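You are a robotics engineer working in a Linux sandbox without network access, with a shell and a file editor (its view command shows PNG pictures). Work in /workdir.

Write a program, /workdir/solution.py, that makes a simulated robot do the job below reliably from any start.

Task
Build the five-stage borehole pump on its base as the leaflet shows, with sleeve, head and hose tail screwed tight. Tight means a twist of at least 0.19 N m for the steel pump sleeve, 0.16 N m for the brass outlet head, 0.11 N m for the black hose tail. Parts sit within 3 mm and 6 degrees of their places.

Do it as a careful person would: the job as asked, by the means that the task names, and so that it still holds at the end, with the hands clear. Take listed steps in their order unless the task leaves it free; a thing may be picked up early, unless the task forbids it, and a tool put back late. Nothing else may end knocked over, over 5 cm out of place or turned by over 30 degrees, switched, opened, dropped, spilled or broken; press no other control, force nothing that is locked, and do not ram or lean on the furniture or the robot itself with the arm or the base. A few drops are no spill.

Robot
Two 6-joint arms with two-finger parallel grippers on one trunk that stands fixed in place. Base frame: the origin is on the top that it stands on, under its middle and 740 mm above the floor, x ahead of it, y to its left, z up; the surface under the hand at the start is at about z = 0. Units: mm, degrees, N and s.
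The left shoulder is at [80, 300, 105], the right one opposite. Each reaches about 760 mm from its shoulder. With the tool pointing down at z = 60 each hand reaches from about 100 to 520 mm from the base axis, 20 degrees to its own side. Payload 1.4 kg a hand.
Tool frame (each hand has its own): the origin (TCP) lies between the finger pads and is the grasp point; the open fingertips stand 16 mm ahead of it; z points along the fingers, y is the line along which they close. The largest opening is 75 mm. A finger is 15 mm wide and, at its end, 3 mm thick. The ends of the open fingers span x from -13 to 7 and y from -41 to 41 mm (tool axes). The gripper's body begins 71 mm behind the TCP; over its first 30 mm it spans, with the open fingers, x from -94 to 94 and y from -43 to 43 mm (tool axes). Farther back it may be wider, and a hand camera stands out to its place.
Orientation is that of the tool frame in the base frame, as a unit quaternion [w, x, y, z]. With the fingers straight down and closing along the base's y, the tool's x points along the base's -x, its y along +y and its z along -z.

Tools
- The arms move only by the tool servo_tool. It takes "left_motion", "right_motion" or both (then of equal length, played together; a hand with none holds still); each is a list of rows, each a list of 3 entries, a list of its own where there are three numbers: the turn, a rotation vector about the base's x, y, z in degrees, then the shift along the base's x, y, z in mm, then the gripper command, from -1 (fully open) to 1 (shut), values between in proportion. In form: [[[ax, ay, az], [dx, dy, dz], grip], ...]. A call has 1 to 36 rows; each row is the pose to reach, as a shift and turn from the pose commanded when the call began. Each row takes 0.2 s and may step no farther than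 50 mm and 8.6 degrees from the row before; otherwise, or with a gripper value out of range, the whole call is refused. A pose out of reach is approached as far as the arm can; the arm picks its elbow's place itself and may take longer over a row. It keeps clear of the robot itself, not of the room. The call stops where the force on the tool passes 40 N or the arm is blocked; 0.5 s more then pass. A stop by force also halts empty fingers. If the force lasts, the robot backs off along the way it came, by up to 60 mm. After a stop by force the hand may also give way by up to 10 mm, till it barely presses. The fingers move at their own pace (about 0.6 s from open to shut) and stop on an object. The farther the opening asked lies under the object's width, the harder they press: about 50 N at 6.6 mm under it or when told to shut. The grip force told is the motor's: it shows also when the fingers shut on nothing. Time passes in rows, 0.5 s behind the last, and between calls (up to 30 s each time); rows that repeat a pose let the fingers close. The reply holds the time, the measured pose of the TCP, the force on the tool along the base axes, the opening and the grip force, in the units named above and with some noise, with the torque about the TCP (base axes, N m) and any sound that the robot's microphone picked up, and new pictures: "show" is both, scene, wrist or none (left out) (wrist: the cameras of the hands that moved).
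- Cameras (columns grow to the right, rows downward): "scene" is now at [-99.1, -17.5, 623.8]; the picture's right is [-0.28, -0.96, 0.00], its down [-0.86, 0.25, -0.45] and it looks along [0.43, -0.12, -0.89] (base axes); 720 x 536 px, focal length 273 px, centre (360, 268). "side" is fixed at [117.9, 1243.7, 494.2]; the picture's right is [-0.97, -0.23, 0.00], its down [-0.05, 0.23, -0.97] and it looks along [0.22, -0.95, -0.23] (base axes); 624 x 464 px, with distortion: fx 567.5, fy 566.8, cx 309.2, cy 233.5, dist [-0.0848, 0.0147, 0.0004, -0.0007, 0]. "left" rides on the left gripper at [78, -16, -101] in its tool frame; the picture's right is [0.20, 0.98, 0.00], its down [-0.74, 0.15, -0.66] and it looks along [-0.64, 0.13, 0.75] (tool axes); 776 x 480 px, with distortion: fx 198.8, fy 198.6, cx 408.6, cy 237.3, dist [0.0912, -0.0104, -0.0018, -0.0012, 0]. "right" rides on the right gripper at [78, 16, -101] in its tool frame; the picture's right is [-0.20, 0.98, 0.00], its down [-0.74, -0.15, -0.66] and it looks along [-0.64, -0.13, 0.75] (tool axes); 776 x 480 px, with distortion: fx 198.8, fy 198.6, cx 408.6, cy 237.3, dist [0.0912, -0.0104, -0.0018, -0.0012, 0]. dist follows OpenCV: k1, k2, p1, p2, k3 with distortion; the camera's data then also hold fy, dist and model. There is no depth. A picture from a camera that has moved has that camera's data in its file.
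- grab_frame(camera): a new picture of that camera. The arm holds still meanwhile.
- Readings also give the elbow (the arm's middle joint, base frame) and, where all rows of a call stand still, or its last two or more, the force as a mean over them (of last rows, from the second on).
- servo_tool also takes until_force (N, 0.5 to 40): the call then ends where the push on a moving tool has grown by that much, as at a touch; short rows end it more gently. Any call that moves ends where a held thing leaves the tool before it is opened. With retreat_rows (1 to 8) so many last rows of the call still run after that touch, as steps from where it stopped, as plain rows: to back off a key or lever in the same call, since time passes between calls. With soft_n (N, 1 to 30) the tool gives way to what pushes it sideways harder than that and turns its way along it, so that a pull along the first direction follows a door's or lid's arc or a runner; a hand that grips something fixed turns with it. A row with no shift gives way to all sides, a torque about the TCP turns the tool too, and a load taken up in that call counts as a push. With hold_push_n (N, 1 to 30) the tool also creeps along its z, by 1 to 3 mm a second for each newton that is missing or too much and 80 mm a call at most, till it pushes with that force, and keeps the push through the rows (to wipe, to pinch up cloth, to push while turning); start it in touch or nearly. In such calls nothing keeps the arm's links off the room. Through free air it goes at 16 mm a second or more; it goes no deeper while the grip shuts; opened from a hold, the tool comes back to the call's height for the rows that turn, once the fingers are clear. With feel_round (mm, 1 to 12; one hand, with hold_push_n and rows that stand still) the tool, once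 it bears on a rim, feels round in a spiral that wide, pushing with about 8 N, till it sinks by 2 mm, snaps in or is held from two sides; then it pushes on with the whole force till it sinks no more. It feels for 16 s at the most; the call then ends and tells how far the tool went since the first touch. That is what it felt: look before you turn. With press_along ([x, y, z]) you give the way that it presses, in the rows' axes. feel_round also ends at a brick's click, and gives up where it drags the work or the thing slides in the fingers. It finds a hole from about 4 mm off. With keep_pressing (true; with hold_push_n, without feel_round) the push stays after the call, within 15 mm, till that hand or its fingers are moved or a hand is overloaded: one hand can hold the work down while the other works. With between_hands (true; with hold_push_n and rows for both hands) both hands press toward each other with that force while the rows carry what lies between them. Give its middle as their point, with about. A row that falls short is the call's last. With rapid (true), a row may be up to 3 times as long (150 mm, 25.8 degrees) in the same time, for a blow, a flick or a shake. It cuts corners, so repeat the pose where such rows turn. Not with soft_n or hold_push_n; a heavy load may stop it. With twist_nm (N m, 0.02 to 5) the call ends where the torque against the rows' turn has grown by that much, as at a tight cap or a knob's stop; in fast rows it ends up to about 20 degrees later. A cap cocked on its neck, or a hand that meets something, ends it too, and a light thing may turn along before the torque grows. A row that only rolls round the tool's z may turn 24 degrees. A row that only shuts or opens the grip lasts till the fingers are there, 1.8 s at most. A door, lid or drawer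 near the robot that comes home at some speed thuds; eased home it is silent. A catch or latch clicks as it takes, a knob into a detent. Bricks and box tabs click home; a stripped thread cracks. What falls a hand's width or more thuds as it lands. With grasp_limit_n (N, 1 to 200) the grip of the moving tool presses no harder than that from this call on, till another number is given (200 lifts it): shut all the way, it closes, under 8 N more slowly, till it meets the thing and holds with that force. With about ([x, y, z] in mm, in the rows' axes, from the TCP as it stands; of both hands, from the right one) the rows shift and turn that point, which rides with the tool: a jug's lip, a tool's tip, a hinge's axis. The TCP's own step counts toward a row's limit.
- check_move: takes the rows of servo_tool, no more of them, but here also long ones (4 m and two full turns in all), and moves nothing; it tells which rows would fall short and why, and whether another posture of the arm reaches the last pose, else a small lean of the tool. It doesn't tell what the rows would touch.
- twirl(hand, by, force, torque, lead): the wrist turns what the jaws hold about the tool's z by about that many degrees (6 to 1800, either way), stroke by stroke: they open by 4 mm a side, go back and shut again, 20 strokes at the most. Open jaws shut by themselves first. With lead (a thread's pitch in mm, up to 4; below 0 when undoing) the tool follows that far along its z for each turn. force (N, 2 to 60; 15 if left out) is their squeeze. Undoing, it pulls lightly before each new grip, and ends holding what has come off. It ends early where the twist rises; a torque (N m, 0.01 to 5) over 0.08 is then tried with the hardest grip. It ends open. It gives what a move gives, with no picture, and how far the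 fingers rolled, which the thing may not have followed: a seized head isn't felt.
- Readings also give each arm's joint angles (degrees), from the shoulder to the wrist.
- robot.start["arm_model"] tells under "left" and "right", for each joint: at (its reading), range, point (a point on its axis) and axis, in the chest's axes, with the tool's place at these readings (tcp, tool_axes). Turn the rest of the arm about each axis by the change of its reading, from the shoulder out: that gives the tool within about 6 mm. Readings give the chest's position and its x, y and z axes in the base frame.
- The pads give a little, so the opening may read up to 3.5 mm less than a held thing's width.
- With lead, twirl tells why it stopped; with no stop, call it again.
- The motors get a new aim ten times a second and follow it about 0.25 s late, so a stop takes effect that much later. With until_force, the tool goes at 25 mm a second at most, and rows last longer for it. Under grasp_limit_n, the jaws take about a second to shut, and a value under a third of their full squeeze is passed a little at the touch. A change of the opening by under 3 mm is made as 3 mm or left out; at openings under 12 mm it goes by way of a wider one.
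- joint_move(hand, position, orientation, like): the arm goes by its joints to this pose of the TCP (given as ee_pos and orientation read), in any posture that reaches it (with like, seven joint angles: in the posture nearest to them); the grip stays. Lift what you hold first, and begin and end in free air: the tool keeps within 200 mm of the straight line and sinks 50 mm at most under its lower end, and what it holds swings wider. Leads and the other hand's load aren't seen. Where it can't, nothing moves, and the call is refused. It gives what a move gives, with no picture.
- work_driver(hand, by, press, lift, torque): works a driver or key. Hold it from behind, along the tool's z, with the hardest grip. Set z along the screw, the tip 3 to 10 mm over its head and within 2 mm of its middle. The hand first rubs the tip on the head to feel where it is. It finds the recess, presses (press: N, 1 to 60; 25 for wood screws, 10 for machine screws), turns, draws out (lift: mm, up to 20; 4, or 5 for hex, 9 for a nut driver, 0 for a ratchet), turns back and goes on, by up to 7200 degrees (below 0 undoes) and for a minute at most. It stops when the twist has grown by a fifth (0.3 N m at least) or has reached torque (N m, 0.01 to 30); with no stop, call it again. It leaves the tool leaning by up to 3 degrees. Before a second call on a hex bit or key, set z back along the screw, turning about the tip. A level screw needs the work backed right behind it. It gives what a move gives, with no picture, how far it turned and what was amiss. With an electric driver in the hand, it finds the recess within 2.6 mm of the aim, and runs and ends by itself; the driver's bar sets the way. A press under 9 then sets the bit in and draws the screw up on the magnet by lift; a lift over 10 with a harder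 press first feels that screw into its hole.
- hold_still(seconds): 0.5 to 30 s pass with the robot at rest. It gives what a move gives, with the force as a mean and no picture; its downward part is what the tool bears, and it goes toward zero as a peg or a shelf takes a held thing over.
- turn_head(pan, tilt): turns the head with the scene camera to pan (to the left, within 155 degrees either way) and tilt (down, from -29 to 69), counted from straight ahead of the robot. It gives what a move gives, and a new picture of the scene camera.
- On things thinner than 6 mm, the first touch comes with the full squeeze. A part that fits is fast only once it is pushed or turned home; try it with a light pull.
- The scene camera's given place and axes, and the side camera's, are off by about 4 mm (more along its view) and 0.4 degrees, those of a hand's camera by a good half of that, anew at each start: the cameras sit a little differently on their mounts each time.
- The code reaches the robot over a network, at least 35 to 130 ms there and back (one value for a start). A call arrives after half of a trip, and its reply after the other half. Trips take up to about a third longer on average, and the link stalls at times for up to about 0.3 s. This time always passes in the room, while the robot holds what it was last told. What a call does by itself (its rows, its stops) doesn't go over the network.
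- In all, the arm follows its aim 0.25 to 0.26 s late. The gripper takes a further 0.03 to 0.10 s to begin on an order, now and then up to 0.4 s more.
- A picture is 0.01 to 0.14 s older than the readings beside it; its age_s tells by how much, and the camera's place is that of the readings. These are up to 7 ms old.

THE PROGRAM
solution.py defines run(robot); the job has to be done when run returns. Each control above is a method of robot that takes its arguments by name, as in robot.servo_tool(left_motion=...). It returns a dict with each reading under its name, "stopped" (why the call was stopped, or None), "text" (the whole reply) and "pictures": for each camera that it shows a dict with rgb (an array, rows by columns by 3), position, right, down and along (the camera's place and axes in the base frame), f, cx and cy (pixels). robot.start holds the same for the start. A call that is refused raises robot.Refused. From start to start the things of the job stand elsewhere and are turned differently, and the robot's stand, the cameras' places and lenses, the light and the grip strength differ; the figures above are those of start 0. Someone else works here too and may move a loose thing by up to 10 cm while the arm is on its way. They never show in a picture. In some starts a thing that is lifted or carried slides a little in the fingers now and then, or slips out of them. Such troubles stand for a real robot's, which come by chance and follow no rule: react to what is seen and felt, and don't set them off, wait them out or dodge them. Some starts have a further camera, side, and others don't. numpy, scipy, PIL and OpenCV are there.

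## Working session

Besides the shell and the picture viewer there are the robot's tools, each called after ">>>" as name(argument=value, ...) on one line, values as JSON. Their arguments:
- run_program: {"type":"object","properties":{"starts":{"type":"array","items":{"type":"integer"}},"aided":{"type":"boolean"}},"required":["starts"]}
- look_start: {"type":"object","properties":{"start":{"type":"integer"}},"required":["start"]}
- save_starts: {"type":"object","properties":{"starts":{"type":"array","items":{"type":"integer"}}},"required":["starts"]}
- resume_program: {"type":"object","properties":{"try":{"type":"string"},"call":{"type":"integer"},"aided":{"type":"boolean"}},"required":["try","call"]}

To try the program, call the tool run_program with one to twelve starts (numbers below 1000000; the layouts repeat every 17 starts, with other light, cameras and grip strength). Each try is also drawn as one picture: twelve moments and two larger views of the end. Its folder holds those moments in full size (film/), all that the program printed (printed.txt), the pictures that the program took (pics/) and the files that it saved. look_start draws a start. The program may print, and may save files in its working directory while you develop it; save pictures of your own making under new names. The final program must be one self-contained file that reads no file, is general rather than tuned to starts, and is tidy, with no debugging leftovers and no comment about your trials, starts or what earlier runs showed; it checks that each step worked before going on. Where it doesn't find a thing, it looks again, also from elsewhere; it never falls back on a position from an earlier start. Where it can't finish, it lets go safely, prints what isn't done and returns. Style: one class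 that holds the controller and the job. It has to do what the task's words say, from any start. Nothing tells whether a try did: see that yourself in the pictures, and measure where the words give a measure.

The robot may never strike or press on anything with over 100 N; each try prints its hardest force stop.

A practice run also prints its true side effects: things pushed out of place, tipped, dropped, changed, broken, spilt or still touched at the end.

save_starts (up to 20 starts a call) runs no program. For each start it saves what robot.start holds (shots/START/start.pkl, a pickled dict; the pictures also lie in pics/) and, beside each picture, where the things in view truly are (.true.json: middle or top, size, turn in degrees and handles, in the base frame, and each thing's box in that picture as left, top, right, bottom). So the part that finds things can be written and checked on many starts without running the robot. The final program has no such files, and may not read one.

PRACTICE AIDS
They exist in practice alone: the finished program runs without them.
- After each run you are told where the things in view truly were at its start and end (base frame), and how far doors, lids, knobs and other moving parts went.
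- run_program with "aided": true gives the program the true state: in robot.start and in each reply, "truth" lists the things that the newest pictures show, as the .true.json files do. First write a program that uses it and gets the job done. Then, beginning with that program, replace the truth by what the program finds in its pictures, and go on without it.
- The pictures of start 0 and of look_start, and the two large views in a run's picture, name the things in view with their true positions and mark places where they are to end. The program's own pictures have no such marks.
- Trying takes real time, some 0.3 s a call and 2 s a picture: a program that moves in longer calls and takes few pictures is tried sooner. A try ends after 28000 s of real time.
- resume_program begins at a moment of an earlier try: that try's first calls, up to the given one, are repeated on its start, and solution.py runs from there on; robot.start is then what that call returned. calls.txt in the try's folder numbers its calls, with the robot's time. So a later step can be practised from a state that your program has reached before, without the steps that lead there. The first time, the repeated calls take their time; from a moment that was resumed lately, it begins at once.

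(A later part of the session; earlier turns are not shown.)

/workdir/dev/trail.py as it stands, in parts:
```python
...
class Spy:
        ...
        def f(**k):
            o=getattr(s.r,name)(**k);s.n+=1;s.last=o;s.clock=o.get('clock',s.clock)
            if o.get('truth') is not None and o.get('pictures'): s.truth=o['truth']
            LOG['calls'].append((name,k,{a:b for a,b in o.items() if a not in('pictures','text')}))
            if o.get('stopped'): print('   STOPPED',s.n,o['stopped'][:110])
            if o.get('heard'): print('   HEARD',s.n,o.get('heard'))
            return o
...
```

>>> run_program(starts=[8,112,117,118,107,115,200,201,202,203], aided=true)

```text
start 8: the program ran to its end; ended at 1860 s after 904 calls; force stops 0; side effects: none; picture: runs/029_start8/film.png
truly, at the start (base frame, mm): strainer ring middle [211.0, 340.0, 15.0], turned -90.0 degrees; orange stage impeller middle [342.0, -165.0, 9.0], turned -31.0 degrees; grey diffuser middle [242.0, 132.0, 10.0], turned 103.0 degrees; orange stage impeller middle [252.0, -112.0, 9.0], turned -167.0 degrees; grey diffuser middle [439.0, -388.0, 10.0], turned 63.0 degrees; orange stage impeller middle [575.0, 315.0, 9.0], turned 64.0 degrees; grey diffuser middle [198.0, 32.0, 10.0], turned 115.0 degrees; orange stage impeller middle [335.0, 215.0, 9.0], turned 107.0 degrees; grey diffuser middle [345.0, -248.0, 10.0], turned 4.0 degrees; orange stage impeller middle [292.0, 281.0, 9.0], turned -5.0 degrees; grey diffuser middle [237.0, -341.0, 10.0], turned 164.0 degrees; white bearing spider middle [437.0, 226.0, 6.0], turned -87.0 degrees; red check valve middle [539.0, -31.0, 13.0], turned 103.0 degrees; steel pump sleeve middle [418.0, 75.0, 30.0],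 turned -15.0 degrees; brass outlet head middle [465.0, -81.0, 19.0], turned 176.0 degrees; black hose tail middle [472.0, -191.0, 23.0], turned 105.0 degrees
truly, at the end (base frame, mm): strainer ring middle [370.0, -21.0, 47.0], turned -74.0 degrees; orange stage impeller middle [370.0, -20.0, 81.0], turned -30.0 degrees; grey diffuser middle [370.0, -19.0, 138.0], turned 76.0 degrees; orange stage impeller middle [370.0, -20.0, 119.0], turned -150.0 degrees; grey diffuser middle [370.0, -19.0, 119.0], turned 115.0 degrees; orange stage impeller middle [370.0, -20.0, 157.0], turned 30.0 degrees; grey diffuser middle [370.0, -19.0, 100.0], turned 129.0 degrees; orange stage impeller middle [370.0, -20.0, 100.0], turned 90.0 degrees; grey diffuser middle [369.0, -19.0, 81.0], turned 36.0 degrees; orange stage impeller middle [370.0, -20.0, 138.0], turned -30.0 degrees; grey diffuser middle [370.0, -19.0, 157.0], turned -104.0 degrees; white bearing spider middle [370.0, -20.0, 173.0], turned -121.0 degrees; red check valve middle [369.0, -20.0, 221.0], turned 115.0 degrees; steel pump sleeve middle [370.0, -20.0, 126.0], turned 143.0 degrees; brass outlet head middle [370.0, -20.0, 201.0], turned 179.0 degrees; black hose tail middle [370.0, -20.0, 232.0], turned 127.0 degrees

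start 112: the program ran to its end; ended at 2476 s after 1165 calls; force stops 0; side effects: none; picture: runs/029_start112/film.png
truly, at the start (base frame, mm): strainer ring middle [432.0, 223.0, 15.0], turned 180.0 degrees; orange stage impeller middle [194.0, -96.0, 9.0], turned -2.0 degrees; grey diffuser middle [375.0, -97.0, 10.0], turned 55.0 degrees; orange stage impeller middle [345.0, 168.0, 9.0], turned 151.0 degrees; grey diffuser middle [502.0, -70.0, 10.0], turned -82.0 degrees; orange stage impeller middle [291.0, 71.0, 9.0], turned -180.0 degrees; grey diffuser middle [468.0, 46.0, 10.0], turned 12.0 degrees; orange stage impeller middle [186.0, 212.0, 9.0], turned -156.0 degrees; grey diffuser middle [475.0, 130.0, 10.0], turned -27.0 degrees; orange stage impeller middle [269.0, 282.0, 9.0], turned -29.0 degrees; grey diffuser middle [308.0, -234.0, 10.0], turned 123.0 degrees; white bearing spider middle [408.0, 489.0, 6.0], turned -94.0 degrees; red check valve middle [626.0, -147.0, 13.0], turned -6.0 degrees; steel pump sleeve middle [582.0, 451.0, 30.0], turned -86.0 degrees; brass outlet head middle [556.0, -321.0, 19.0], turned -81.0 degrees; black hose tail middle [438.0, -273.0, 23.0], turned 122.0 degrees
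truly, at the end (base frame, mm): strainer ring middle [370.0, 80.0, 47.0], turned 160.0 degrees; orange stage impeller middle [370.0, 80.0, 100.0], turned 26.0 degrees; orange stage impeller middle [370.0, 80.0, 138.0], turned -153.0 degrees; grey diffuser middle [370.0, 80.0, 81.0], turned -55.0 degrees; orange stage impeller middle [370.0, 80.0, 157.0], turned 147.0 degrees; grey diffuser middle [370.0, 79.0, 119.0], turned -39.0 degrees; orange stage impeller middle [370.0, 80.0, 119.0], turned -153.0 degrees; grey diffuser middle [370.0, 80.0, 100.0], turned -19.0 degrees; orange stage impeller middle [370.0, 80.0, 81.0], turned -90.0 degrees; grey diffuser middle [369.0, 79.0, 138.0], turned 159.0 degrees; white bearing spider middle [370.0, 80.0, 173.0], turned -150.0 degrees; steel pump sleeve middle [370.0, 80.0, 126.0], turned -124.0 degrees; brass outlet head middle [370.0, 80.0, 201.0], turned -29.0 degrees; black hose tail middle [370.0, 80.0, 232.0], turned 173.0 degrees

start 117: the program ran to its end; ended at 2356 s after 1131 calls; force stops 0; side effects: none; picture: runs/029_start117/film.png
truly, at the start (base frame, mm): strainer ring middle [427.0, 145.0, 15.0], turned -122.0 degrees; orange stage impeller middle [267.0, -319.0, 9.0], turned -136.0 degrees; grey diffuser middle [244.0, -159.0, 10.0], turned 33.0 degrees; orange stage impeller middle [132.0, 35.0, 9.0], turned 91.0 degrees; grey diffuser middle [142.0, -442.0, 10.0], turned 149.0 degrees; orange stage impeller middle [617.0, 96.0, 9.0], turned -175.0 degrees; grey diffuser middle [485.0, -396.0, 10.0], turned -70.0 degrees; orange stage impeller middle [458.0, -282.0, 9.0], turned -3.0 degrees; grey diffuser middle [536.0, -574.0, 10.0], turned 166.0 degrees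; orange stage impeller middle [282.0, 196.0, 9.0], turned 58.0 degrees; grey diffuser middle [422.0, -583.0, 10.0], turned -37.0 degrees; white bearing spider middle [319.0, 19.0, 6.0], turned -170.0 degrees; red check valve middle [412.0, -380.0, 13.0], turned 158.0 degrees; steel pump sleeve middle [456.0, -98.0, 30.0], turned -133.0 degrees; brass outlet head middle [342.0, -488.0, 19.0], turned -75.0 degrees; black hose tail middle [341.0, -304.0, 23.0], turned -75.0 degrees
truly, at the end (base frame, mm): strainer ring middle [369.0, -220.0, 47.0], turned -158.0 degrees; orange stage impeller middle [370.0, -220.0, 100.0], turned -90.0 degrees; grey diffuser middle [370.0, -220.0, 100.0], turned -21.0 degrees; orange stage impeller middle [370.0, -220.0, 138.0], turned -30.0 degrees; grey diffuser middle [370.0, -220.0, 157.0], turned -55.0 degrees; orange stage impeller middle [370.0, -220.0, 157.0], turned 90.0 degrees; grey diffuser middle [370.0, -220.0, 81.0], turned -57.0 degrees; orange stage impeller middle [370.0, -220.0, 81.0], turned 30.0 degrees; grey diffuser middle [370.0, -220.0, 119.0], turned -158.0 degrees; orange stage impeller middle [370.0, -220.0, 119.0], turned 30.0 degrees; grey diffuser middle [370.0, -220.0, 138.0], turned -11.0 degrees; red check valve middle [370.0, -221.0, 221.0], turned -178.0 degrees; steel pump sleeve middle [370.0, -220.0, 126.0], turned 131.0 degrees; brass outlet head middle [370.0, -220.0, 201.0], turned -23.0 degrees; black hose tail middle [370.0, -220.0, 232.0], turned -131.0 degrees; clear starter cover middle [410.0, 430.0, 40.0], turned -90.0 degrees

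start 118: the program ran to its end; ended at 2405 s after 1141 calls; force stops 0; side effects: none; picture: runs/029_start118/film.png
truly, at the start (base frame, mm): strainer ring middle [482.0, 264.0, 15.0], turned 19.0 degrees; orange stage impeller middle [320.0, 3.0, 9.0], turned 88.0 degrees; grey diffuser middle [172.0, -177.0, 10.0], turned -89.0 degrees; orange stage impeller middle [275.0, -96.0, 9.0], turned -171.0 degrees; grey diffuser middle [375.0, -338.0, 10.0], turned 176.0 degrees; orange stage impeller middle [297.0, -213.0, 9.0], turned 79.0 degrees; grey diffuser middle [180.0, -23.0, 10.0], turned 135.0 degrees; orange stage impeller middle [493.0, -39.0, 9.0], turned -72.0 degrees; grey diffuser middle [399.0, -28.0, 10.0], turned -41.0 degrees; orange stage impeller middle [336.0, 116.0, 9.0], turned -126.0 degrees; grey diffuser middle [213.0, -371.0, 10.0], turned -88.0 degrees; white bearing spider middle [108.0, 85.0, 6.0], turned -9.0 degrees; red check valve middle [445.0, -123.0, 13.0], turned -34.0 degrees; steel pump sleeve middle [481.0, 130.0, 30.0], turned 121.0 degrees; brass outlet head middle [308.0, -542.0, 19.0], turned -176.0 degrees; black hose tail middle [491.0, -273.0, 23.0], turned -111.0 degrees
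truly, at the end (base frame, mm): strainer ring middle [370.0, -121.0, 47.0], turned 6.0 degrees; orange stage impeller middle [370.0, -120.0, 119.0], turned 89.0 degrees; grey diffuser middle [369.0, -120.0, 138.0], turned -24.0 degrees; orange stage impeller middle [370.0, -120.0, 157.0], turned -150.0 degrees; grey diffuser middle [369.0, -120.0, 119.0], turned -104.0 degrees; orange stage impeller middle [370.0, -120.0, 100.0], turned 87.0 degrees; grey diffuser middle [369.0, -120.0, 100.0], turned 135.0 degrees; grey diffuser middle [369.0, -120.0, 81.0], turned 44.0 degrees; grey diffuser middle [369.0, -120.0, 157.0], turned 63.0 degrees; white bearing spider middle [370.0, -120.0, 173.0], turned 86.0 degrees; red check valve middle [369.0, -120.0, 221.0], turned -58.0 degrees; steel pump sleeve middle [370.0, -120.0, 126.0], turned 133.0 degrees; brass outlet head middle [370.0, -120.0, 201.0], turned -100.0 degrees; black hose tail middle [370.0, -120.0, 232.0], turned -79.0 degrees; clear starter cover middle [410.0, 530.0, 40.0], turned -90.0 degrees

start 107: the program ran to its end; ended at 2099 s after 1087 calls; force stops 0; side effects: none; picture: runs/029_start107/film.png
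truly, at the start (base frame, mm): strainer ring middle [392.0, 376.0, 15.0], turned 9.0 degrees; orange stage impeller middle [211.0, 98.0, 9.0], turned -139.0 degrees; grey diffuser middle [253.0, -229.0, 10.0], turned -60.0 degrees; orange stage impeller middle [65.0, 126.0, 9.0], turned -40.0 degrees; grey diffuser middle [393.0, -108.0, 10.0], turned -83.0 degrees; orange stage impeller middle [249.0, -130.0, 9.0], turned -7.0 degrees; grey diffuser middle [279.0, -1.0, 10.0], turned -52.0 degrees; orange stage impeller middle [277.0, 180.0, 9.0], turned -39.0 degrees; grey diffuser middle [358.0, -235.0, 10.0], turned -156.0 degrees; orange stage impeller middle [360.0, 187.0, 9.0], turned -165.0 degrees; grey diffuser middle [464.0, -439.0, 10.0], turned 8.0 degrees; white bearing spider middle [379.0, 73.0, 6.0], turned 6.0 degrees; red check valve middle [483.0, -145.0, 13.0], turned -86.0 degrees; steel pump sleeve middle [463.0, 19.0, 30.0], turned 90.0 degrees; brass outlet head middle [453.0, 161.0, 19.0], turned 164.0 degrees; black hose tail middle [168.0, -153.0, 23.0], turned -12.0 degrees
truly, at the end (base frame, mm): strainer ring middle [370.0, -20.0, 47.0], turned -58.0 degrees; orange stage impeller middle [370.0, -20.0, 119.0], turned -150.0 degrees; grey diffuser middle [370.0, -19.0, 138.0], turned -68.0 degrees; orange stage impeller middle [370.0, -20.0, 157.0], turned -149.0 degrees; grey diffuser middle [371.0, -20.0, 81.0], turned -135.0 degrees; orange stage impeller middle [370.0, -20.0, 81.0], turned 30.0 degrees; grey diffuser middle [370.0, -19.0, 157.0], turned -88.0 degrees; orange stage impeller middle [370.0, -20.0, 138.0], turned -30.0 degrees; grey diffuser middle [371.0, -20.0, 119.0], turned -142.0 degrees; orange stage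 impeller middle [370.0, -20.0, 100.0], turned 150.0 degrees; grey diffuser middle [371.0, -20.0, 100.0], turned 69.0 degrees; white bearing spider middle [370.0, -20.0, 173.0], turned 53.0 degrees; red check valve middle [370.0, -21.0, 221.0], turned -64.0 degrees; steel pump sleeve middle [370.0, -20.0, 126.0], turned 142.0 degrees; brass outlet head middle [370.0, -20.0, 201.0], turned 139.0 degrees; black hose tail middle [370.0, -20.0, 232.0], turned 22.0 degrees

start 115: the program ran to its end; ended at 2157 s after 1062 calls; force stops 0; side effects: none; picture: runs/029_start115/film.png
truly, at the start (base frame, mm): strainer ring middle [556.0, 288.0, 15.0], turned 163.0 degrees; orange stage impeller middle [179.0, 251.0, 9.0], turned -101.0 degrees; grey diffuser middle [366.0, -206.0, 10.0], turned -85.0 degrees; orange stage impeller middle [333.0, 430.0, 9.0], turned -9.0 degrees; grey diffuser middle [470.0, -413.0, 10.0], turned -14.0 degrees; orange stage impeller middle [281.0, -84.0, 9.0], turned -81.0 degrees; grey diffuser middle [529.0, -272.0, 10.0], turned 118.0 degrees; orange stage impeller middle [326.0, 138.0, 9.0], turned -67.0 degrees; grey diffuser middle [463.0, -117.0, 10.0], turned 111.0 degrees; orange stage impeller middle [289.0, 49.0, 9.0], turned -142.0 degrees; grey diffuser middle [195.0, -304.0, 10.0], turned -157.0 degrees; white bearing spider middle [456.0, 150.0, 6.0], turned 7.0 degrees; red check valve middle [374.0, -100.0, 13.0], turned 115.0 degrees; steel pump sleeve middle [135.0, 89.0, 30.0], turned 33.0 degrees; brass outlet head middle [154.0, -28.0, 19.0], turned 59.0 degrees; black hose tail middle [340.0, -421.0, 23.0], turned -91.0 degrees
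truly, at the end (base frame, mm): strainer ring middle [370.0, -20.0, 47.0], turned 159.0 degrees; grey diffuser middle [370.0, -19.0, 100.0], turned -63.0 degrees; orange stage impeller middle [370.0, -20.0, 100.0], turned -93.0 degrees; grey diffuser middle [370.0, -19.0, 138.0], turned 73.0 degrees; orange stage impeller middle [370.0, -20.0, 81.0], turned -86.0 degrees; grey diffuser middle [369.0, -19.0, 157.0], turned 151.0 degrees; grey diffuser middle [370.0, -20.0, 81.0], turned 133.0 degrees; orange stage impeller middle [370.0, -20.0, 157.0], turned -90.0 degrees; grey diffuser middle [370.0, -19.0, 119.0], turned -79.0 degrees; white bearing spider middle [370.0, -20.0, 173.0], turned -20.0 degrees; red check valve middle [370.0, -20.0, 221.0], turned 67.0 degrees; steel pump sleeve middle [370.0, -20.0, 126.0], turned 133.0 degrees; brass outlet head middle [370.0, -20.0, 201.0], turned 92.0 degrees; black hose tail middle [370.0, -20.0, 232.0], turned -18.0 degrees; clear starter cover middle [410.0, 630.0, 40.0], turned -90.0 degrees

start 200: the program ran to its end; ended at 1528 s after 421 calls; force stops 0; side effects: none; picture: runs/029_start200/film.png
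truly, at the start (base frame, mm): strainer ring middle [556.0, 288.0, 15.0], turned 163.0 degrees; orange stage impeller middle [179.0, 251.0, 9.0], turned -101.0 degrees; grey diffuser middle [366.0, -206.0, 10.0], turned -85.0 degrees; orange stage impeller middle [333.0, 430.0, 9.0], turned -9.0 degrees; grey diffuser middle [470.0, -413.0, 10.0], turned -14.0 degrees; orange stage impeller middle [281.0, -84.0, 9.0], turned -81.0 degrees; grey diffuser middle [529.0, -272.0, 10.0], turned 118.0 degrees; orange stage impeller middle [326.0, 138.0, 9.0], turned -67.0 degrees; grey diffuser middle [463.0, -117.0, 10.0], turned 111.0 degrees; orange stage impeller middle [289.0, 49.0, 9.0], turned -142.0 degrees; grey diffuser middle [195.0, -304.0, 10.0], turned -157.0 degrees; white bearing spider middle [456.0, 150.0, 6.0], turned 7.0 degrees; red check valve middle [374.0, -100.0, 13.0], turned 115.0 degrees; steel pump sleeve middle [135.0, 89.0, 30.0], turned 33.0 degrees; brass outlet head middle [154.0, -28.0, 19.0], turned 59.0 degrees; black hose tail middle [340.0, -421.0, 23.0], turned -91.0 degrees
truly, at the end (base frame, mm):

start 201: the program ran to its end; ended at 1253 s after 352 calls; force stops 0; side effects: none; picture: runs/029_start201/film.png
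truly, at the start (base frame, mm): strainer ring middle [457.0, 166.0, 15.0], turned 90.0 degrees; orange stage impeller middle [211.0, 325.0, 9.0], turned -129.0 degrees; grey diffuser middle [234.0, 86.0, 10.0], turned -146.0 degrees; orange stage impeller middle [501.0, 333.0, 9.0], turned -77.0 degrees; grey diffuser middle [201.0, -158.0, 10.0], turned -100.0 degrees; orange stage impeller middle [381.0, 290.0, 9.0], turned 156.0 degrees; grey diffuser middle [364.0, -203.0, 10.0], turned -123.0 degrees; orange stage impeller middle [295.0, 309.0, 9.0], turned 132.0 degrees; grey diffuser middle [362.0, -322.0, 10.0], turned -85.0 degrees; orange stage impeller middle [240.0, 195.0, 9.0], turned 11.0 degrees; grey diffuser middle [403.0, -106.0, 10.0], turned 69.0 degrees; white bearing spider middle [590.0, 279.0, 6.0], turned 169.0 degrees; red check valve middle [436.0, 53.0, 13.0], turned -134.0 degrees; steel pump sleeve middle [229.0, -48.0, 30.0], turned 166.0 degrees; brass outlet head middle [338.0, -427.0, 19.0], turned 43.0 degrees; black hose tail middle [586.0, -323.0, 23.0], turned 129.0 degrees
truly, at the end (base frame, mm): strainer ring middle [432.0, 216.0, 15.0], turned -81.0 degrees; orange stage impeller middle [211.0, 325.0, 9.0], turned -129.0 degrees; grey diffuser middle [234.0, 86.0, 10.0], turned -146.0 degrees; orange stage impeller middle [501.0, 333.0, 9.0], turned -77.0 degrees; grey diffuser middle [201.0, -158.0, 10.0], turned -100.0 degrees; orange stage impeller middle [508.0, -164.0, 9.0], turned 99.0 degrees; grey diffuser middle [364.0, -203.0, 10.0], turned -123.0 degrees; orange stage impeller middle [295.0, 309.0, 9.0], turned 132.0 degrees; grey diffuser middle [362.0, -322.0, 10.0], turned -85.0 degrees; orange stage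 impeller middle [240.0, 195.0, 9.0], turned 11.0 degrees; grey diffuser middle [474.0, -234.0, 10.0], turned 74.0 degrees; white bearing spider middle [460.0, -436.0, 6.0], turned 51.0 degrees; red check valve middle [353.0, 151.0, 13.0], turned 109.0 degrees; steel pump sleeve middle [229.0, -48.0, 30.0], turned 166.0 degrees; brass outlet head middle [310.0, 436.0, 19.0], turned -166.0 degrees; black hose tail middle [423.0, 422.0, 23.0], turned 50.0 degrees

start 202: the program ran to its end; ended at 1379 s after 380 calls; force stops 1, the hardest at 40 N; side effects: none; picture: runs/029_start202/film.png
truly, at the start (base frame, mm): strainer ring middle [427.0, 145.0, 15.0], turned -122.0 degrees; orange stage impeller middle [267.0, -319.0, 9.0], turned -136.0 degrees; grey diffuser middle [244.0, -159.0, 10.0], turned 33.0 degrees; orange stage impeller middle [132.0, 35.0, 9.0], turned 91.0 degrees; grey diffuser middle [142.0, -442.0, 10.0], turned 149.0 degrees; orange stage impeller middle [617.0, 96.0, 9.0], turned -175.0 degrees; grey diffuser middle [485.0, -396.0, 10.0], turned -70.0 degrees; orange stage impeller middle [458.0, -282.0, 9.0], turned -3.0 degrees; grey diffuser middle [536.0, -574.0, 10.0], turned 166.0 degrees; orange stage impeller middle [282.0, 196.0, 9.0], turned 58.0 degrees; grey diffuser middle [422.0, -583.0, 10.0], turned -37.0 degrees; white bearing spider middle [319.0, 19.0, 6.0], turned -170.0 degrees; red check valve middle [412.0, -380.0, 13.0], turned 158.0 degrees; steel pump sleeve middle [456.0, -98.0, 30.0], turned -133.0 degrees; brass outlet head middle [342.0, -488.0, 19.0], turned -75.0 degrees; black hose tail middle [341.0, -304.0, 23.0], turned -75.0 degrees
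truly, at the end (base frame, mm): strainer ring middle [233.0, 46.0, 15.0], turned 121.0 degrees; orange stage impeller middle [267.0, -319.0, 9.0], turned -136.0 degrees; grey diffuser middle [244.0, -159.0, 10.0], turned 33.0 degrees; orange stage impeller middle [132.0, 35.0, 9.0], turned 91.0 degrees; orange stage impeller middle [617.0, 96.0, 9.0], turned -175.0 degrees; grey diffuser middle [493.0, -454.0, 10.0], turned 48.0 degrees; orange stage impeller middle [189.0, -52.0, 9.0], turned -154.0 degrees; grey diffuser middle [536.0, -574.0, 10.0], turned 166.0 degrees; orange stage impeller middle [92.0, 148.0, 9.0], turned -31.0 degrees; grey diffuser middle [422.0, -583.0, 10.0], turned -37.0 degrees; white bearing spider middle [293.0, -20.0, 6.0], turned 83.0 degrees; red check valve middle [422.0, -361.0, 13.0], turned -84.0 degrees; steel pump sleeve middle [456.0, -98.0, 30.0], turned -133.0 degrees; brass outlet head middle [336.0, -445.0, 19.0], turned -62.0 degrees; black hose tail middle [411.0, 14.0, 23.0], turned -89.0 degrees; borehole pump leaflet middle [670.0, -308.0, 133.0], turned -90.0 degrees

start 203: the program ran to its end; ended at 2580 s after 578 calls; force stops 0; side effects: none; picture: runs/029_start203/film.png
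truly, at the start (base frame, mm): strainer ring middle [482.0, 264.0, 15.0], turned 19.0 degrees; orange stage impeller middle [320.0, 3.0, 9.0], turned 88.0 degrees; grey diffuser middle [172.0, -177.0, 10.0], turned -89.0 degrees; orange stage impeller middle [275.0, -96.0, 9.0], turned -171.0 degrees; grey diffuser middle [375.0, -338.0, 10.0], turned 176.0 degrees; orange stage impeller middle [297.0, -213.0, 9.0], turned 79.0 degrees; grey diffuser middle [180.0, -23.0, 10.0], turned 135.0 degrees; orange stage impeller middle [493.0, -39.0, 9.0], turned -72.0 degrees; grey diffuser middle [399.0, -28.0, 10.0], turned -41.0 degrees; orange stage impeller middle [336.0, 116.0, 9.0], turned -126.0 degrees; grey diffuser middle [213.0, -371.0, 10.0], turned -88.0 degrees; white bearing spider middle [108.0, 85.0, 6.0], turned -9.0 degrees; red check valve middle [445.0, -123.0, 13.0], turned -34.0 degrees; steel pump sleeve middle [481.0, 130.0, 30.0], turned 121.0 degrees; brass outlet head middle [308.0, -542.0, 19.0], turned -176.0 degrees; black hose tail middle [491.0, -273.0, 23.0], turned -111.0 degrees
truly, at the end (base frame, mm): strainer ring middle [773.0, 366.0, 30.0], turned 62.0 degrees; orange stage impeller middle [320.0, 3.0, 9.0], turned 88.0 degrees; grey diffuser middle [172.0, -177.0, 10.0], turned -89.0 degrees; orange stage impeller middle [275.0, -96.0, 9.0], turned -171.0 degrees; grey diffuser middle [375.0, -338.0, 10.0], turned 176.0 degrees; orange stage impeller middle [297.0, -213.0, 9.0], turned 79.0 degrees; grey diffuser middle [180.0, -23.0, 10.0], turned 135.0 degrees; orange stage impeller middle [470.0, -395.0, 9.0], turned 118.0 degrees; grey diffuser middle [364.0, 217.0, 10.0], turned 172.0 degrees; orange stage impeller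 middle [327.0, 111.0, 9.0], turned -131.0 degrees; grey diffuser middle [213.0, -371.0, 10.0], turned -88.0 degrees; white bearing spider middle [311.0, 315.0, 6.0], turned -127.0 degrees; red check valve middle [436.0, -253.0, 13.0], turned 81.0 degrees; steel pump sleeve middle [481.0, 130.0, 30.0], turned 121.0 degrees; brass outlet head middle [217.0, 136.0, 19.0], turned 75.0 degrees; black hose tail middle [315.0, 521.0, 18.0], turned 72.0 degrees
```

```bash
cd /workdir; cat > dev/brief.sh <<'E'
#!/bin/sh
# brief.sh RUNNO [starts]: only the unusual lines
r=$1; shift
for d in ${@:-$(ls -d /workdir/runs/${r}_start* | sed 's/.*start//')}; do echo "== $d"; grep -E "FAILED|TROUBLE|LOCATE|SURVEY|STOPPED|HEARD|SET DOWN|screwed|enter False|calls [2-9][0-9]|calls 1[0-9][0-9]|^sim|ROOM|INSPECT|draw_off|DOUBT|REVERSED|Not done|Error|Traceback" /workdir/runs/${r}_start$d/out.txt | grep -v "screwed.* 3\.0" | sed 's/ v[0-9]* f[0-9]*\]/]/' | cut -c1-150; done
E
chmod +x dev/brief.sh; dev/brief.sh 029 8 112 117 118 107 115
```

```text
== 8
[298 637s]   LOCATE diffuser [246. 135.  15.] t0 b6 s0.49 TRUE [242.0, 132.0, 10.0] y103.0 t0
[300 640s]   LOCATE diffuser [248. 133.  15.] t0 b25 s0.47 TRUE [242.0, 132.0, 10.0] y103.0 t0
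[357 761s]   LOCATE diffuser [ 233. -344.    6.] t1 b-2 s0.49 TRUE [237.0, -341.0, 10.0] y164.0 t0
[425 918s]   LOCATE None TRUE [418.0, 75.0, 30.0] y-15.0 t90
[425 918s] PICK FAILED 75.0 
[467 1040s]   enter True calls 24 rim 177.3 l [ -1.    0.5 163.7] tilt [0. 0.] F [ 0.2 -0.1 -2.4] o 59.4
[723 1541s]  HAND SURVEY right 2
sim 1860 real 3454 cpu 471
== 112
[104 252s]   LOCATE None TRUE [445.0, -107.0, 10.0] y-77.0 t0
[104 252s] PICK FAILED 75.0 
[377 836s]   enter True calls 32 rim 177.3 l [  0.2  -0.4 171. ] tilt [-1.3 -0.2] F [ 0.8 -0.4  1.5] o 15.6
[581 1273s]   screwed sleeve left 2.994444444444444
[620 1332s]   INSPECT [-0.5  0.4 -4.9  0.1  1.2] 3.0 TRUE head [370.0, 80.0] [181.0, 219.0] y-40.0 t0
[635 1370s]  SET DOWN head [410. 400.  19.] t0 b0 s2.00
[635 1370s] ===== 13 head  REVERSED
[697 1559s]   unscrewed l [-5.6 -4.  71.2] tilt [2.4 0.5] F [-0.4  1.3 -5.1] o 59.7
[703 1574s]   draw_off True l [ -4.8  -1.4 188.2] tilt [ 1.5 -0.5] F [-1.2 -0.2 -5.5] o 59.7
[709 1597s]  SET DOWN sleeve [ 370. -110.   30.] t90 b7 s2.00
[709 1597s] ===== 11 spider DOUBT 
[714 1611s]   INSPECT [-0.6 -0.8  0.3  0.1  0.1] 3.0 TRUE spid [370.0, 80.0] [167.0, 179.0] y-151.0 t0
[848 1901s]   screwed sleeve left 2.994444444444444
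[1052 2251s]   enter True calls 21 rim 218.0 r [ -0.7   0.1 211.8] tilt [2.4 0. ] F [ 2.6 -0.7  2.9] o 23.4
sim 2476 real 4188 cpu 528
== 117
[313 657s]   LOCATE None TRUE [554.0, 162.0, 9.0] y-168.0 t0
[313 657s] PICK FAILED 74.9 
[330 697s]  SET DOWN impeller [190.  40.   9.] t0 b0 s2.00
[593 1245s]   INSPECT [-0.7 -0.2 -5.7  0.8  1. ] 3.0 TRUE head [369.0, -220.0] [181.0, 219.0] y-31.0 t0
[607 1276s]  SET DOWN head [280. -10.  19.] t0 b0 s2.00
[607 1276s] ===== 13 head  REVERSED
[667 1459s]   unscrewed r [-4.5 -2.  73. ] tilt [ 2.1 -0.3] F [ 0.7  2.2 -3.7] o 59.7
[673 1473s]   draw_off True r [ -3.6  -0.1 188.6] tilt [ 1.  -0.7] F [-0.8 -0.3 -4.4] o 59.7
[679 1498s]  SET DOWN sleeve [400. 170.  30.] t90 b-6 s2.00
[679 1498s] ===== 11 spider DOUBT 
[682 1509s]   INSPECT [-0.2 -0.5  1.3 -0.9 -0.8] 3.0 TRUE spid [370.0, -220.0] [167.0, 179.0] y162.0 t0
sim 2356 real 3874 cpu 470
== 118
[129 292s]   LOCATE None TRUE [301.0, -266.0, 9.0] y79.0 t0
[129 292s] PICK FAILED 74.9 
[584 1234s]   INSPECT [ 0.6  0.2 -5.5  0.4  1. ] 3.0 TRUE head [370.0, -120.0] [181.0, 219.0] y-105.0 t0
[599 1269s]  SET DOWN head [ 410. -400.   19.] t0 b0 s2.00
[599 1269s] ===== 13 head  REVERSED
[664 1468s]   unscrewed r [-1.6 -0.5 71.9] tilt [ 1.5 -0.2] F [-0.8  2.3 -4.7] o 59.5
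[670 1483s]   draw_off True r [ -4.5   0.7 193.1] tilt [ 0.6 -0.3] F [-1.5 -0.  -4. ] o 59.5
[676 1502s]  SET DOWN sleeve [350.  80.  30.] t90 b-19 s2.00
[676 1502s] ===== 11 spider DOUBT 
[681 1517s]   INSPECT [-0.  -0.6  0.2  0.1  0.6] 3.0 TRUE spid [369.0, -120.0] [167.0, 179.0] y86.0 t0
[955 2063s]  HAND SURVEY right 2
[976 2104s]  SET DOWN valve [ 410. -400.   13.] t0 b0 s2.00
sim 2405 real 4042 cpu 455
== 107
[241 391s]   enter False calls 114 rim 78.7 r [ 3.6  1.3 79.4] tilt [-1.  0.] F [-4.3 -0.2 11.8] o 52.5
[241 391s] TROUBLE it doesn't find its way in
[248 406s]   draw_off True r [ -1.4  -0.6 190.4] tilt [ 0.4 -0.1] F [-1.3 -0.2 -1.3] o 52.5
[254 419s]  SET DOWN diffuser [ 440. -330.   10.] t0 b0 s2.00
[600 1127s]  MAKE ROOM for sleeve [554. 128.  30.] t90 b100 s1.24 by None
[601 1127s]  MAKE ROOM for sleeve [554. 128.  30.] t90 b100 s1.24 by None
[602 1127s]  MAKE ROOM for sleeve [ 563. -152.   30.] t90 b90 s1.20 by None
[603 1127s]  MAKE ROOM for sleeve [ 563. -152.   30.] t90 b90 s1.20 by None
[604 1127s]  MAKE ROOM for sleeve [ 572. -198.   30.] t90 b80 s1.08 by None
[605 1127s]  MAKE ROOM for sleeve [ 572. -198.   30.] t90 b80 s1.07 by None
   STOPPED 617 stopped in row 3 (left hand): the arm was blocked; the commanded pose is now the measured one
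[617 1190s] TRAVEL FAILED set_down
[617 1190s] TROUBLE the arm was stopped on its way
[625 1238s]  SET DOWN sleeve [420. 360.  64.] t0 b0 s2.00
[663 1321s]   enter True calls 20 rim 177.3 l [ -2.3   0.6 166.1] tilt [-0.   0.2] F [ 2.6 -1.  -0.9] o 59.4
[777 1543s]   screwed sleeve right 2.994444444444444
sim 2099 real 3932 cpu 605
== 115
   STOPPED 240 stopped in row 4 (right hand): the held thing left the tool; the commanded pose is now the measured one
[240 528s] TROUBLE a part slipped out of the fingers
[246 558s]   LOCATE diffuser [ 181. -303.    7.] t1 b42 s0.78 TRUE [195.0, -304.0, 10.0] y-157.0 t0
[257 580s]  SET DOWN diffuser [ 410. -200.   10.] t0 b0 s2.00
[261 613s]   LOCATE diffuser [ 409. -203.    8.] t1 b48 s0.73 TRUE [419.0, -200.0, 10.0] y-102.0 t0
[261 613s] PICK FAILED 74.6 
[265 629s]   LOCATE diffuser [ 408. -202.    8.] t1 b38 s0.71 TRUE [419.0, -200.0, 10.0] y-102.0 t0
[336 787s]   LOCATE diffuser [ 454. -413.    9.] t1 b35 s0.66 TRUE [468.0, -408.0, 10.0] y-9.0 t0
[336 787s] PICK FAILED 74.9 
[340 804s]   LOCATE diffuser [ 453. -411.   10.] t1 b65 s0.69 TRUE [468.0, -408.0, 10.0] y-9.0 t0
[402 941s]   LOCATE diffuser [ 517. -276.    9.] t1 b45 s0.66 TRUE [529.0, -272.0, 10.0] y118.0 t0
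[402 941s] PICK FAILED 74.6 
[406 957s]   LOCATE diffuser [ 517. -276.    9.] t1 b63 s0.70 TRUE [529.0, -272.0, 10.0] y118.0 t0
[472 1108s]   enter True calls 22 rim 177.3 l [ -0.6  -1.  166.6] tilt [-0.   0.3] F [ 2.1 -0.2  1.8] o 52.5
[620 1415s]   screwed sleeve right 2.994444444444444
[906 1856s]   enter False calls 102 rim 218.0 r [  1.2  -1.7 219.9] tilt [-1.2  0.1] F [ 0.7 -0.8  3. ] o 23.4
[906 1856s] TROUBLE it doesn't find its way in
[909 1864s]   draw_off True r [  0.4  -2.3 243.8] tilt [-0.   0.1] F [-1.  -0.8 -1.7] o 23.4
[915 1878s]  SET DOWN tail [ 420. -240.   23.] t0 b0 s2.00
sim 2157 real 3890 cpu 584
```

```bash
cd /workdir; for s in 200 201; do echo == $s; sed 's/ f[0-9]*\]/]/' runs/029_start$s/out.txt | cut -c1-170; done
```

```text
== 200
[32 82s v15] [(6, array([-0.5,  0.1,  0.3,  0.1, -1. ,  1. ])), (6, array([ 0.6, -0.6,  1.1,  2. ,  2.5, -2.1]))] 16
[32 82s v15] ===== diffuser
[33 82s v16]  pick r h42 c29 diffuser [ 460. -109.   10.] t0 b0 s1.49
[41 116s v17]  DROP at [420. 360.   0.] 84.87664418938346
[44 125s v18]  lies TRUE [475.0, 296.0, 10.0] y42.0 t180 ['diffuser [468. 300.  10.] t180 b0 s1.39']
[45 125s v19]  pick l h-136 c146 diffuser [468. 300.  10.] t180 b0 s1.42
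[47 149s v20]   LOCATE diffuser [470. 303.   6.] t179 b150 s0.68 TRUE [475.0, 296.0, 10.0] y42.0 t180
[55 172s v21] GLIDE FAILED set_down
   STOPPED 56 stopped in row 12 (left hand): the arm was blocked (hand on something outside); the commanded pose is now the 
[56 175s v21] GLIDE FAILED set_down
[58 178s v21]  SET DOWN diffuser [440. 410.  27.] t90 b-69 s2.00
[61 185s v22]  pick l h-136 c147 diffuser [472. 341.  10.] t180 b0 s1.33
[63 204s v23]   LOCATE diffuser [474. 343.   6.] t179 b160 s0.63 None
[74 229s v24]  SET DOWN diffuser [410. 270.  27.] t90 b-77 s2.00
[76 234s v25]  pick l h-46 c70 diffuser [411. 272.  27.] t90 b105 s1.26
[78 246s v26]   LOCATE diffuser [411. 271.  23.] t89 b-78 s0.76 TRUE [416.0, 265.0, 27.0] y-167.0 t90
[78 246s v26] PICK FAILED 74.5 
[80 253s v27]  pick l h-64 c89 diffuser [411. 271.  27.] t89 b-78 s3.00
[82 266s v28]   LOCATE None TRUE [416.0, 265.0, 27.0] y-167.0 t90
[82 266s v28] PICK FAILED 74.5 
[84 273s v29]  pick l h46 c70 diffuser [411. 272.  27.] t90 b105 s1.25
[86 286s v30]   LOCATE diffuser [409. 273.  25.] t92 b103 s0.61 TRUE [416.0, 265.0, 27.0] y-167.0 t90
[97 310s v31]  SET DOWN diffuser [430. 380.  10.] t0 b0 s2.00
[99 314s v32]  pick l h-136 c146 diffuser [433. 379.  10.] t180 b0 s1.34
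[101 328s v33]   LOCATE diffuser [435. 381.   6.] t178 b146 s0.66 TRUE [440.0, 374.0, 10.0] y163.0 t180
[112 354s v34]  SET DOWN diffuser [420. 280.  27.] t90 b-88 s2.00
[114 360s v35]  pick l h-40 c68 diffuser [426. 280.  27.] t90 b90 s1.26
[116 372s v36]   LOCATE diffuser [421. 279.  23.] t89 b-88 s0.75 TRUE [429.0, 274.0, 27.0] y-178.0 t90
[116 372s v36] PICK FAILED 74.5 
[118 381s v37]  pick l h-64 c87 diffuser [421. 279.  27.] t89 b-88 s3.00
[120 393s v38]   LOCATE None TRUE [429.0, 274.0, 27.0] y-178.0 t90
[120 393s v38] PICK FAILED 74.5 
[124 407s v40]  HAND SURVEY left 15
[127 420s v41]  HAND SURVEY right 15
[130 434s v42]  HAND SURVEY left 15
[133 448s v43]  HAND SURVEY left 16
[134 460s v43]  pick l h46 c68 diffuser [430. 282.  27.] t90 b90 s1.25
[136 468s v44]   LOCATE diffuser [421. 281.  24.] t90 b-88 s0.68 TRUE [429.0, 274.0, 27.0] y-178.0 t90
[136 468s v44] PICK FAILED 74.5 
[140 482s v46]  HAND SURVEY left 15
[143 494s v47]  HAND SURVEY right 15
[146 507s v48]  HAND SURVEY left 15
[149 522s v49]  HAND SURVEY left 16
[150 534s v49]  pick l h-52 c77 diffuser [429. 283.  27.] t90 b90 s1.29
[152 542s v50]   LOCATE diffuser [422. 280.  23.] t89 b-88 s0.75 TRUE [429.0, 274.0, 27.0] y-178.0 t90
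[152 542s v50] PICK FAILED 74.5 
[152 542s v50] TROUBLE it can't be picked up
[155 552s v50] ===== head
[156 552s v51]  pick l h44 c21 head [152. -21.  19.] t0 b0 s1.66
[165 578s v52]  DROP at [ 420. -300.    0.] 90.91885686073685
[168 586s v53]  lies TRUE [451.0, -248.0, 24.0] y159.0 t126 ['head [ 451. -240.   24.] t126 b-15 s1.97']
[169 586s v54]  pick r h124 c141 head [ 451. -240.   24.] t126 b-15 s1.95
[171 604s v55]   LOCATE head [ 445. -242.   22.] t127 b-21 s0.61 TRUE [451.0, -248.0, 24.0] y159.0 t126
[182 636s v56]  SET DOWN head [180. -30.  30.] t90 b146 s2.00
[184 642s v57]  pick r h-76 c103 head [192. -44.  24.] t126 b-30 s1.56
[186 657s v58]   LOCATE None TRUE [183.0, -44.0, 30.0] y61.0 t90
[186 657s v58] PICK FAILED 74.8 
[188 666s v59]  pick r h-76 c111 head [192. -44.  24.] t126 b-30 s1.47
[190 681s v60]   LOCATE head [176. -35.  31.] t89 b152 s0.64 TRUE [183.0, -44.0, 30.0] y61.0 t90
[190 681s v60] PICK FAILED 74.8 
[192 691s v61]  pick r h-64 c95 head [176. -35.  30.] t89 b152 s3.00
[194 705s v62]   LOCATE head [179. -40.  33.] t88 b152 s0.56 TRUE [183.0, -44.0, 30.0] y61.0 t90
[205 751s v63]  SET DOWN head [ 310. -300.   19.] t0 b0 s2.00
[207 757s v64]  pick r h-130 c143 head [ 294. -280.   19.] t180 b0 s1.78
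[209 774s v65]   LOCATE head [ 296. -286.   17.] t1 b40 s0.53 TRUE [301.0, -291.0, 19.0] y-74.0 t0
[209 774s v65] PICK FAILED 75.0 
[211 780s v66]  pick r h44 c21 head [ 296. -286.   19.] t1 b40 s3.00
[213 790s v67]   LOCATE head [ 296. -286.   17.] t1 b55 s0.57 TRUE [301.0, -291.0, 19.0] y-74.0 t0
[219 801s v68]  GOT TRUE [300.0, -292.0, 68.0] y-74.0 t1 [ 298.1 -286.9   48.5] 0.904854377159208
[225 813s v69]  SET DOWN head [ 450. -280.   19.] t0 b0 s2.00
[225 813s v69] ===== tail
[227 816s v70]  pick r h44 c19 tail [ 340. -412.   23.] t0 b0 s1.60
[237 846s v72]  DROP at [310. 290.   0.] 100.49618888914479
[240 854s v73]  lies TRUE [296.0, 423.0, 18.0] y-27.0 t105 []
[241 854s v74]  pick l h70 c86 tail [293. 428.  17.] t108 b105 s0.95
[243 875s v75]   LOCATE None TRUE [296.0, 423.0, 18.0] y-27.0 t105
[243 875s v75] PICK FAILED 75.0 
[245 882s v76]  pick l h82 c98 tail [293. 428.  17.] t108 b105 s0.90
[247 896s v77]   LOCATE tail [288. 428.  19.] t106 b105 s0.69 TRUE [296.0, 423.0, 18.0] y-27.0 t105
[258 920s v78]  SET DOWN tail [430. 410.  23.] t0 b0 s2.00
[260 923s v79]  pick l h44 c21 tail [407. 395.  23.] t0 b0 s1.27
[262 934s v80]   LOCATE tail [400. 395.  23.] t1 b-66 s0.73 TRUE [411.0, 390.0, 23.0] y14.0 t0
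[270 945s v82]  GOT TRUE [407.0, 390.0, 64.0] y15.0 t1 [398.2 396.4  39.8] 5.200412844481323
[276 964s v83]  SET DOWN tail [170. -50.  23.] t0 b0 s2.00
[276 964s v83] ===== valve
[278 970s v84]  pick r h40 c46 valve [374. -91.  13.] t0 b0 s1.46
[289 1000s v86]  DROP at [ 380. -460.    0.] 84.4384729469481
[292 1006s v87]  lies None ['valve [ 451. -433.   10.] t108 b-45 s1.71']
[293 1006s v88]  MAKE ROOM for valve [ 455. -434.   10.] t108 b-45 s1.67 by diffuser [ 468. -402.   10.] t180 b0 s1.30
[293 1006s v88]  pick r h-130 c169 diffuser [ 468. -402.   10.] t180 b0 s1.30
[295 1031s v89]   LOCATE diffuser [ 463. -407.   10.] t2 b4 s0.56 None
[295 1031s v89] PICK FAILED 75.0 
[299 1048s v91]  HAND SURVEY right 15
[302 1072s v92]  HAND SURVEY left 15
[305 1089s v93]  HAND SURVEY left 15
[308 1106s v94]  HAND SURVEY left 15
[311 1125s v95]  HAND SURVEY right 15
[314 1140s v96]  HAND SURVEY left 15
[317 1156s v97]  HAND SURVEY right 15
[320 1174s v98]  HAND SURVEY left 15
[323 1189s v99]  HAND SURVEY left 15
[326 1201s v100]  HAND SURVEY right 15
[327 1216s v100] TROUBLE it is nowhere to be seen
[329 1220s v100] ===== strainer
[330 1220s v101]  pick l h44 c32 strainer [553. 294.  15.] t0 b0 s1.49
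[338 1248s v102]  DROP at [440. 410.   0.] 85.334455274678
[341 1254s v103]  lies None ['strainer [548. 300.  15.] t0 b0 s1.50']
[342 1254s v104]  pick l h44 c30 strainer [548. 303.  15.] t0 b0 s1.51
[344 1275s v105]   LOCATE strainer [546. 301.  10.] t0 b144 s0.72 None
[350 1285s v106]  GOT None [545.1 300.9  35.5] 1.9547508309489612
[356 1298s v107]  SET DOWN strainer [440. 410.  15.] t0 b0 s2.00
[356 1298s v107] ===== spider
[358 1302s v108]  pick l h40 c26 spider [455. 160.   6.] t0 b0 s1.70
[369 1339s v110]  DROP at [ 350. -380.    0.] 95.77690550448693
   HEARD 371 thud
[373 1349s v111]  lies None ['spider [496. 108.   6.] t0 b0 s1.35']
[374 1349s v112]  pick l h40 c28 spider [496. 108.   6.] t0 b0 s1.35
[376 1378s v113]   LOCATE spider [493. 108.   4.] t1 b-64 s0.94 None
[382 1387s v114]  GOT None [490.7 109.1  34.7] 0.9712061098508692
[388 1400s v115]  SET DOWN spider [420. 160.   6.] t0 b0 s2.00
[388 1400s v115] ===== impeller
[390 1404s v116]  pick l h40 c19 impeller [323. 144.   9.] t0 b0 s1.72
[398 1446s v117]  DROP at [ 350. -410.    0.] 90.3977816471579
[402 1456s v118]  lies None ['impeller [ 352. -417.    9.] t180 b0 s1.78']
[403 1456s v119]  pick r h-130 c142 impeller [ 352. -417.    9.] t180 b0 s1.80
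[405 1488s v120]   LOCATE impeller [ 354. -429.    9.] t2 b91 s0.72 None
[405 1488s v120] PICK FAILED 75.0 
[407 1492s v121]  pick r h40 c21 impeller [ 354. -429.   10.] t2 b91 s3.00
[409 1507s v122]   LOCATE impeller [ 353. -430.    9.] t2 b93 s0.81 None
[415 1515s v123]  GOT None [ 349.8 -427.4   36.7] 2.2930483452663015
[421 1528s v124]  SET DOWN impeller [ 470. -160.    9.] t0 b0 s2.00
sim 1528 real 3093 cpu 731
== 201
[32 83s v15] [(6, array([-1.3, -0.2,  0.5,  0.9,  1.6,  1.8])), (6, array([ 0.6, -0.1,  1.2,  4.2, -0.6, -1.1]))] 16
[32 83s v15] ===== tail
[33 83s v16]  pick r h44 c30 tail [ 588. -314.   23.] t0 b0 s1.62
[43 110s v17]  DROP at [ 460. -260.    0.] 78.35608056193539
[46 115s v18]  lies TRUE [534.0, -133.0, 18.0] y64.0 t105 ['tail [ 534. -124.   17.] t108 b-15 s1.23']
[47 115s v19]  pick r h136 c183 tail [ 534. -124.   17.] t108 b-15 s1.23
[49 142s v20]   LOCATE tail [ 529. -124.   20.] t107 b-20 s0.44 TRUE [534.0, -133.0, 18.0] y64.0 t105
[60 169s v21]  SET DOWN tail [ 460. -260.   20.] t90 b86 s2.00
[62 174s v22]  pick r h64 c85 tail [ 448. -236.   20.] t90 b75 s1.08
[64 193s v23]   LOCATE tail [ 446. -240.   20.] t104 b70 s0.48 TRUE [449.0, -244.0, 18.0] y-163.0 t105
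[64 193s v23] PICK FAILED 75.0 
[67 203s v24]  pick r h88 c105 tail [ 446. -240.   18.] t104 b70 s3.00
[69 219s v25]   LOCATE tail [ 445. -240.   19.] t106 b70 s0.54 TRUE [449.0, -244.0, 18.0] y-163.0 t105
[80 251s v26]  SET DOWN tail [340. 130.  23.] t0 b0 s2.00
[82 257s v27]  pick l h44 c18 tail [308. 138.  23.] t0 b0 s1.44
[84 272s v28]   LOCATE tail [302. 140.  26.] t1 b-77 s0.66 TRUE [315.0, 134.0, 23.0] y-1.0 t0
[92 283s v30]  GOT TRUE [310.0, 136.0, 64.0] y-1.0 t1 [298.7 142.5  42.1] 5.777019080512027
[98 297s v31]  SET DOWN tail [400. 430.  23.] t0 b0 s2.00
[98 297s v31] ===== valve
[100 300s v32]  pick l h40 c50 valve [430.  59.  13.] t0 b0 s1.48
[110 337s v33]  DROP at [360. 120.   0.] 92.88593663090488
[113 343s v34]  lies TRUE [372.0, 75.0, 13.0] y106.0 t0 ['valve [369.  79.  10.] t108 b15 s1.64']
[114 343s v35]  pick l h100 c149 valve [369.  79.  10.] t108 b15 s1.63
[116 364s v36]   LOCATE valve [362.  81.  13.] t1 b176 s0.77 TRUE [372.0, 75.0, 13.0] y106.0 t0
[116 364s v36] PICK FAILED 75.0 
[118 370s v37]  pick l h40 c22 valve [362.  81.  13.] t1 b176 s3.00
[120 383s v38]   LOCATE valve [367.  80.  12.] t1 b-34 s0.78 TRUE [372.0, 75.0, 13.0] y106.0 t0
[126 391s v39]  GOT TRUE [370.0, 76.0, 53.0] y106.0 t0 [365.5  81.5  40.1] 0.7393251366336848
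[132 404s v40]  SET DOWN valve [340. 160.  13.] t0 b0 s2.00
[132 404s v40] ===== strainer
[134 408s v41]  pick l h44 c22 strainer [450. 171.  15.] t0 b0 s1.58
[142 438s v42]  DROP at [ 480. -300.    0.] 85.30585893504548
[145 447s v43]  lies TRUE [521.0, 115.0, 30.0] y-84.0 t90 ['strainer [514. 120.  30.] t90 b180 s1.48']
[146 447s v44]  pick l h-40 c57 strainer [514. 120.  30.] t90 b180 s1.48
[148 471s v45]   LOCATE strainer [517. 126.  29.] t90 b-172 s0.64 TRUE [521.0, 115.0, 30.0] y-84.0 t90
[163 522s v47]  SET DOWN strainer [290. 440.  15.] t0 b0 s2.00
[165 528s v48]  pick l h44 c18 strainer [296. 433.  15.] t0 b0 s1.53
[167 543s v49]   LOCATE strainer [289. 439.  13.] t1 b37 s0.61 None
[175 554s v51]  GOT TRUE [305.0, 432.0, 55.0] y-24.0 t180 [287.5 437.8  39. ] 2.366954608646374
[181 569s v52]  SET DOWN strainer [450. 210.  15.] t0 b0 s2.00
[181 569s v52] ===== spider
[183 572s v53]  pick l h40 c26 spider [578. 284.   6.] t0 b0 s1.53
[194 609s v55]  DROP at [ 470. -270.    0.] 90.84421397884435
[197 617s v56]  lies None ['spider [ 519. -334.    6.] t0 b0 s1.63']
[198 617s v57]  pick r h40 c26 spider [ 519. -334.    6.] t0 b0 s1.63
[200 645s v58]   LOCATE spider [ 515. -335.    4.] t1 b51 s0.84 None
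[206 654s v59]  GOT None [ 512.9 -335.6   37. ] 0.764086422837002
[212 669s v60]  SET DOWN spider [ 460. -430.    6.] t0 b0 s2.00
[212 669s v60] ===== impeller
[214 673s v61]  pick l h40 c19 impeller [373. 295.   9.] t0 b0 s1.39
[224 717s v62]  DROP at [ 480. -300.    0.] 81.72331738123908
[227 727s v63]  lies None ['impeller [ 473. -221.    9.] t180 b0 s1.72']
[228 727s v64]  pick r h-142 c153 impeller [ 473. -219.    9.] t180 b0 s1.71
[230 768s v65]   LOCATE impeller [ 469. -221.    8.] t179 b-38 s0.83 None
[241 816s v66]  SET DOWN impeller [ 470. -320.   12.] t144 b177 s2.00
[243 820s v67]  pick r h-106 c117 impeller [ 474. -315.   12.] t144 b180 s1.25
[245 838s v68]   LOCATE impeller [ 482. -318.   12.] t146 b-180 s0.60 None
[252 849s v69] PICK FAILED 75.0 
[254 852s v70]  pick r h-94 c117 impeller [ 465. -327.   12.] t144 b165 s1.13
[256 872s v71]   LOCATE impeller [ 462. -330.    8.] t144 b157 s0.55 None
[267 897s v72]  SET DOWN impeller [ 470. -240.    9.] t0 b0 s2.00
[269 902s v73]  pick r h-130 c141 impeller [ 467. -249.    9.] t180 b0 s1.71
[271 927s v74]   LOCATE impeller [ 474. -255.    9.] t1 b121 s0.67 None
[271 927s v74] PICK FAILED 74.7 
[273 932s v75]  pick r h40 c22 impeller [ 474. -255.   10.] t1 b121 s3.00
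[275 950s v76]   LOCATE impeller [ 475. -255.    8.] t1 b133 s0.74 None
[281 959s v77]  GOT None [ 472.9 -255.2   35.3] 1.4017428403182268
[287 971s v78]  SET DOWN impeller [ 500. -160.    9.] t0 b0 s2.00
[287 971s v78] ===== diffuser
[289 974s v79]  pick r h42 c35 diffuser [ 400. -100.   10.] t0 b0 s1.46
[291 1005s v80]   LOCATE diffuser [398. -99.   8.] t1 b-99 s0.49 None
   STOPPED 301 stopped in row 21 (right hand): the held thing left the tool; the commanded pose is now the measured one
[301 1023s v82] TROUBLE a part slipped out of the fingers
[304 1031s v82] ===== head
[305 1031s v83]  pick r h44 c19 head [ 340. -422.   19.] t0 b0 s1.65
   STOPPED 313 stopped in row 36 (right hand): the arm was blocked; the commanded pose is now the measured one
[314 1072s v84]  DROP at [380. 330.   0.] 98.65752449893
[318 1082s v85]  lies TRUE [551.0, 183.0, 24.0] y45.0 t126 ['head [541. 188.  24.] t126 b135 s1.22']
[319 1082s v86]  pick l h-76 c109 head [541. 188.  24.] t126 b135 s1.22
[321 1118s v87]   LOCATE head [542. 193.  24.] t126 b139 s0.54 TRUE [551.0, 183.0, 24.0] y45.0 t126
[332 1170s v88]  SET DOWN head [330. 230.  19.] t0 b0 s2.00
[334 1175s v89]  pick l h-130 c137 head [333. 251.  19.] t180 b0 s1.63
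[336 1204s v90]   LOCATE head [336. 256.  19.] t0 b12 s0.61 TRUE [348.0, 251.0, 19.0] y163.0 t0
[336 1204s v90] PICK FAILED 75.0 
[338 1208s v91]  pick l h44 c23 head [336. 256.  19.] t0 b12 s3.00
[340 1228s v92]   LOCATE head [336. 257.  18.] t0 b7 s0.63 TRUE [348.0, 251.0, 19.0] y163.0 t0
[346 1239s v93]  GOT TRUE [347.0, 251.0, 66.0] y163.0 t0 [336.7 256.9  47.2] 0.8474631854878354
[352 1253s v94]  SET DOWN head [290. 440.  19.] t0 b0 s2.00
sim 1253 real 2940 cpu 687
```

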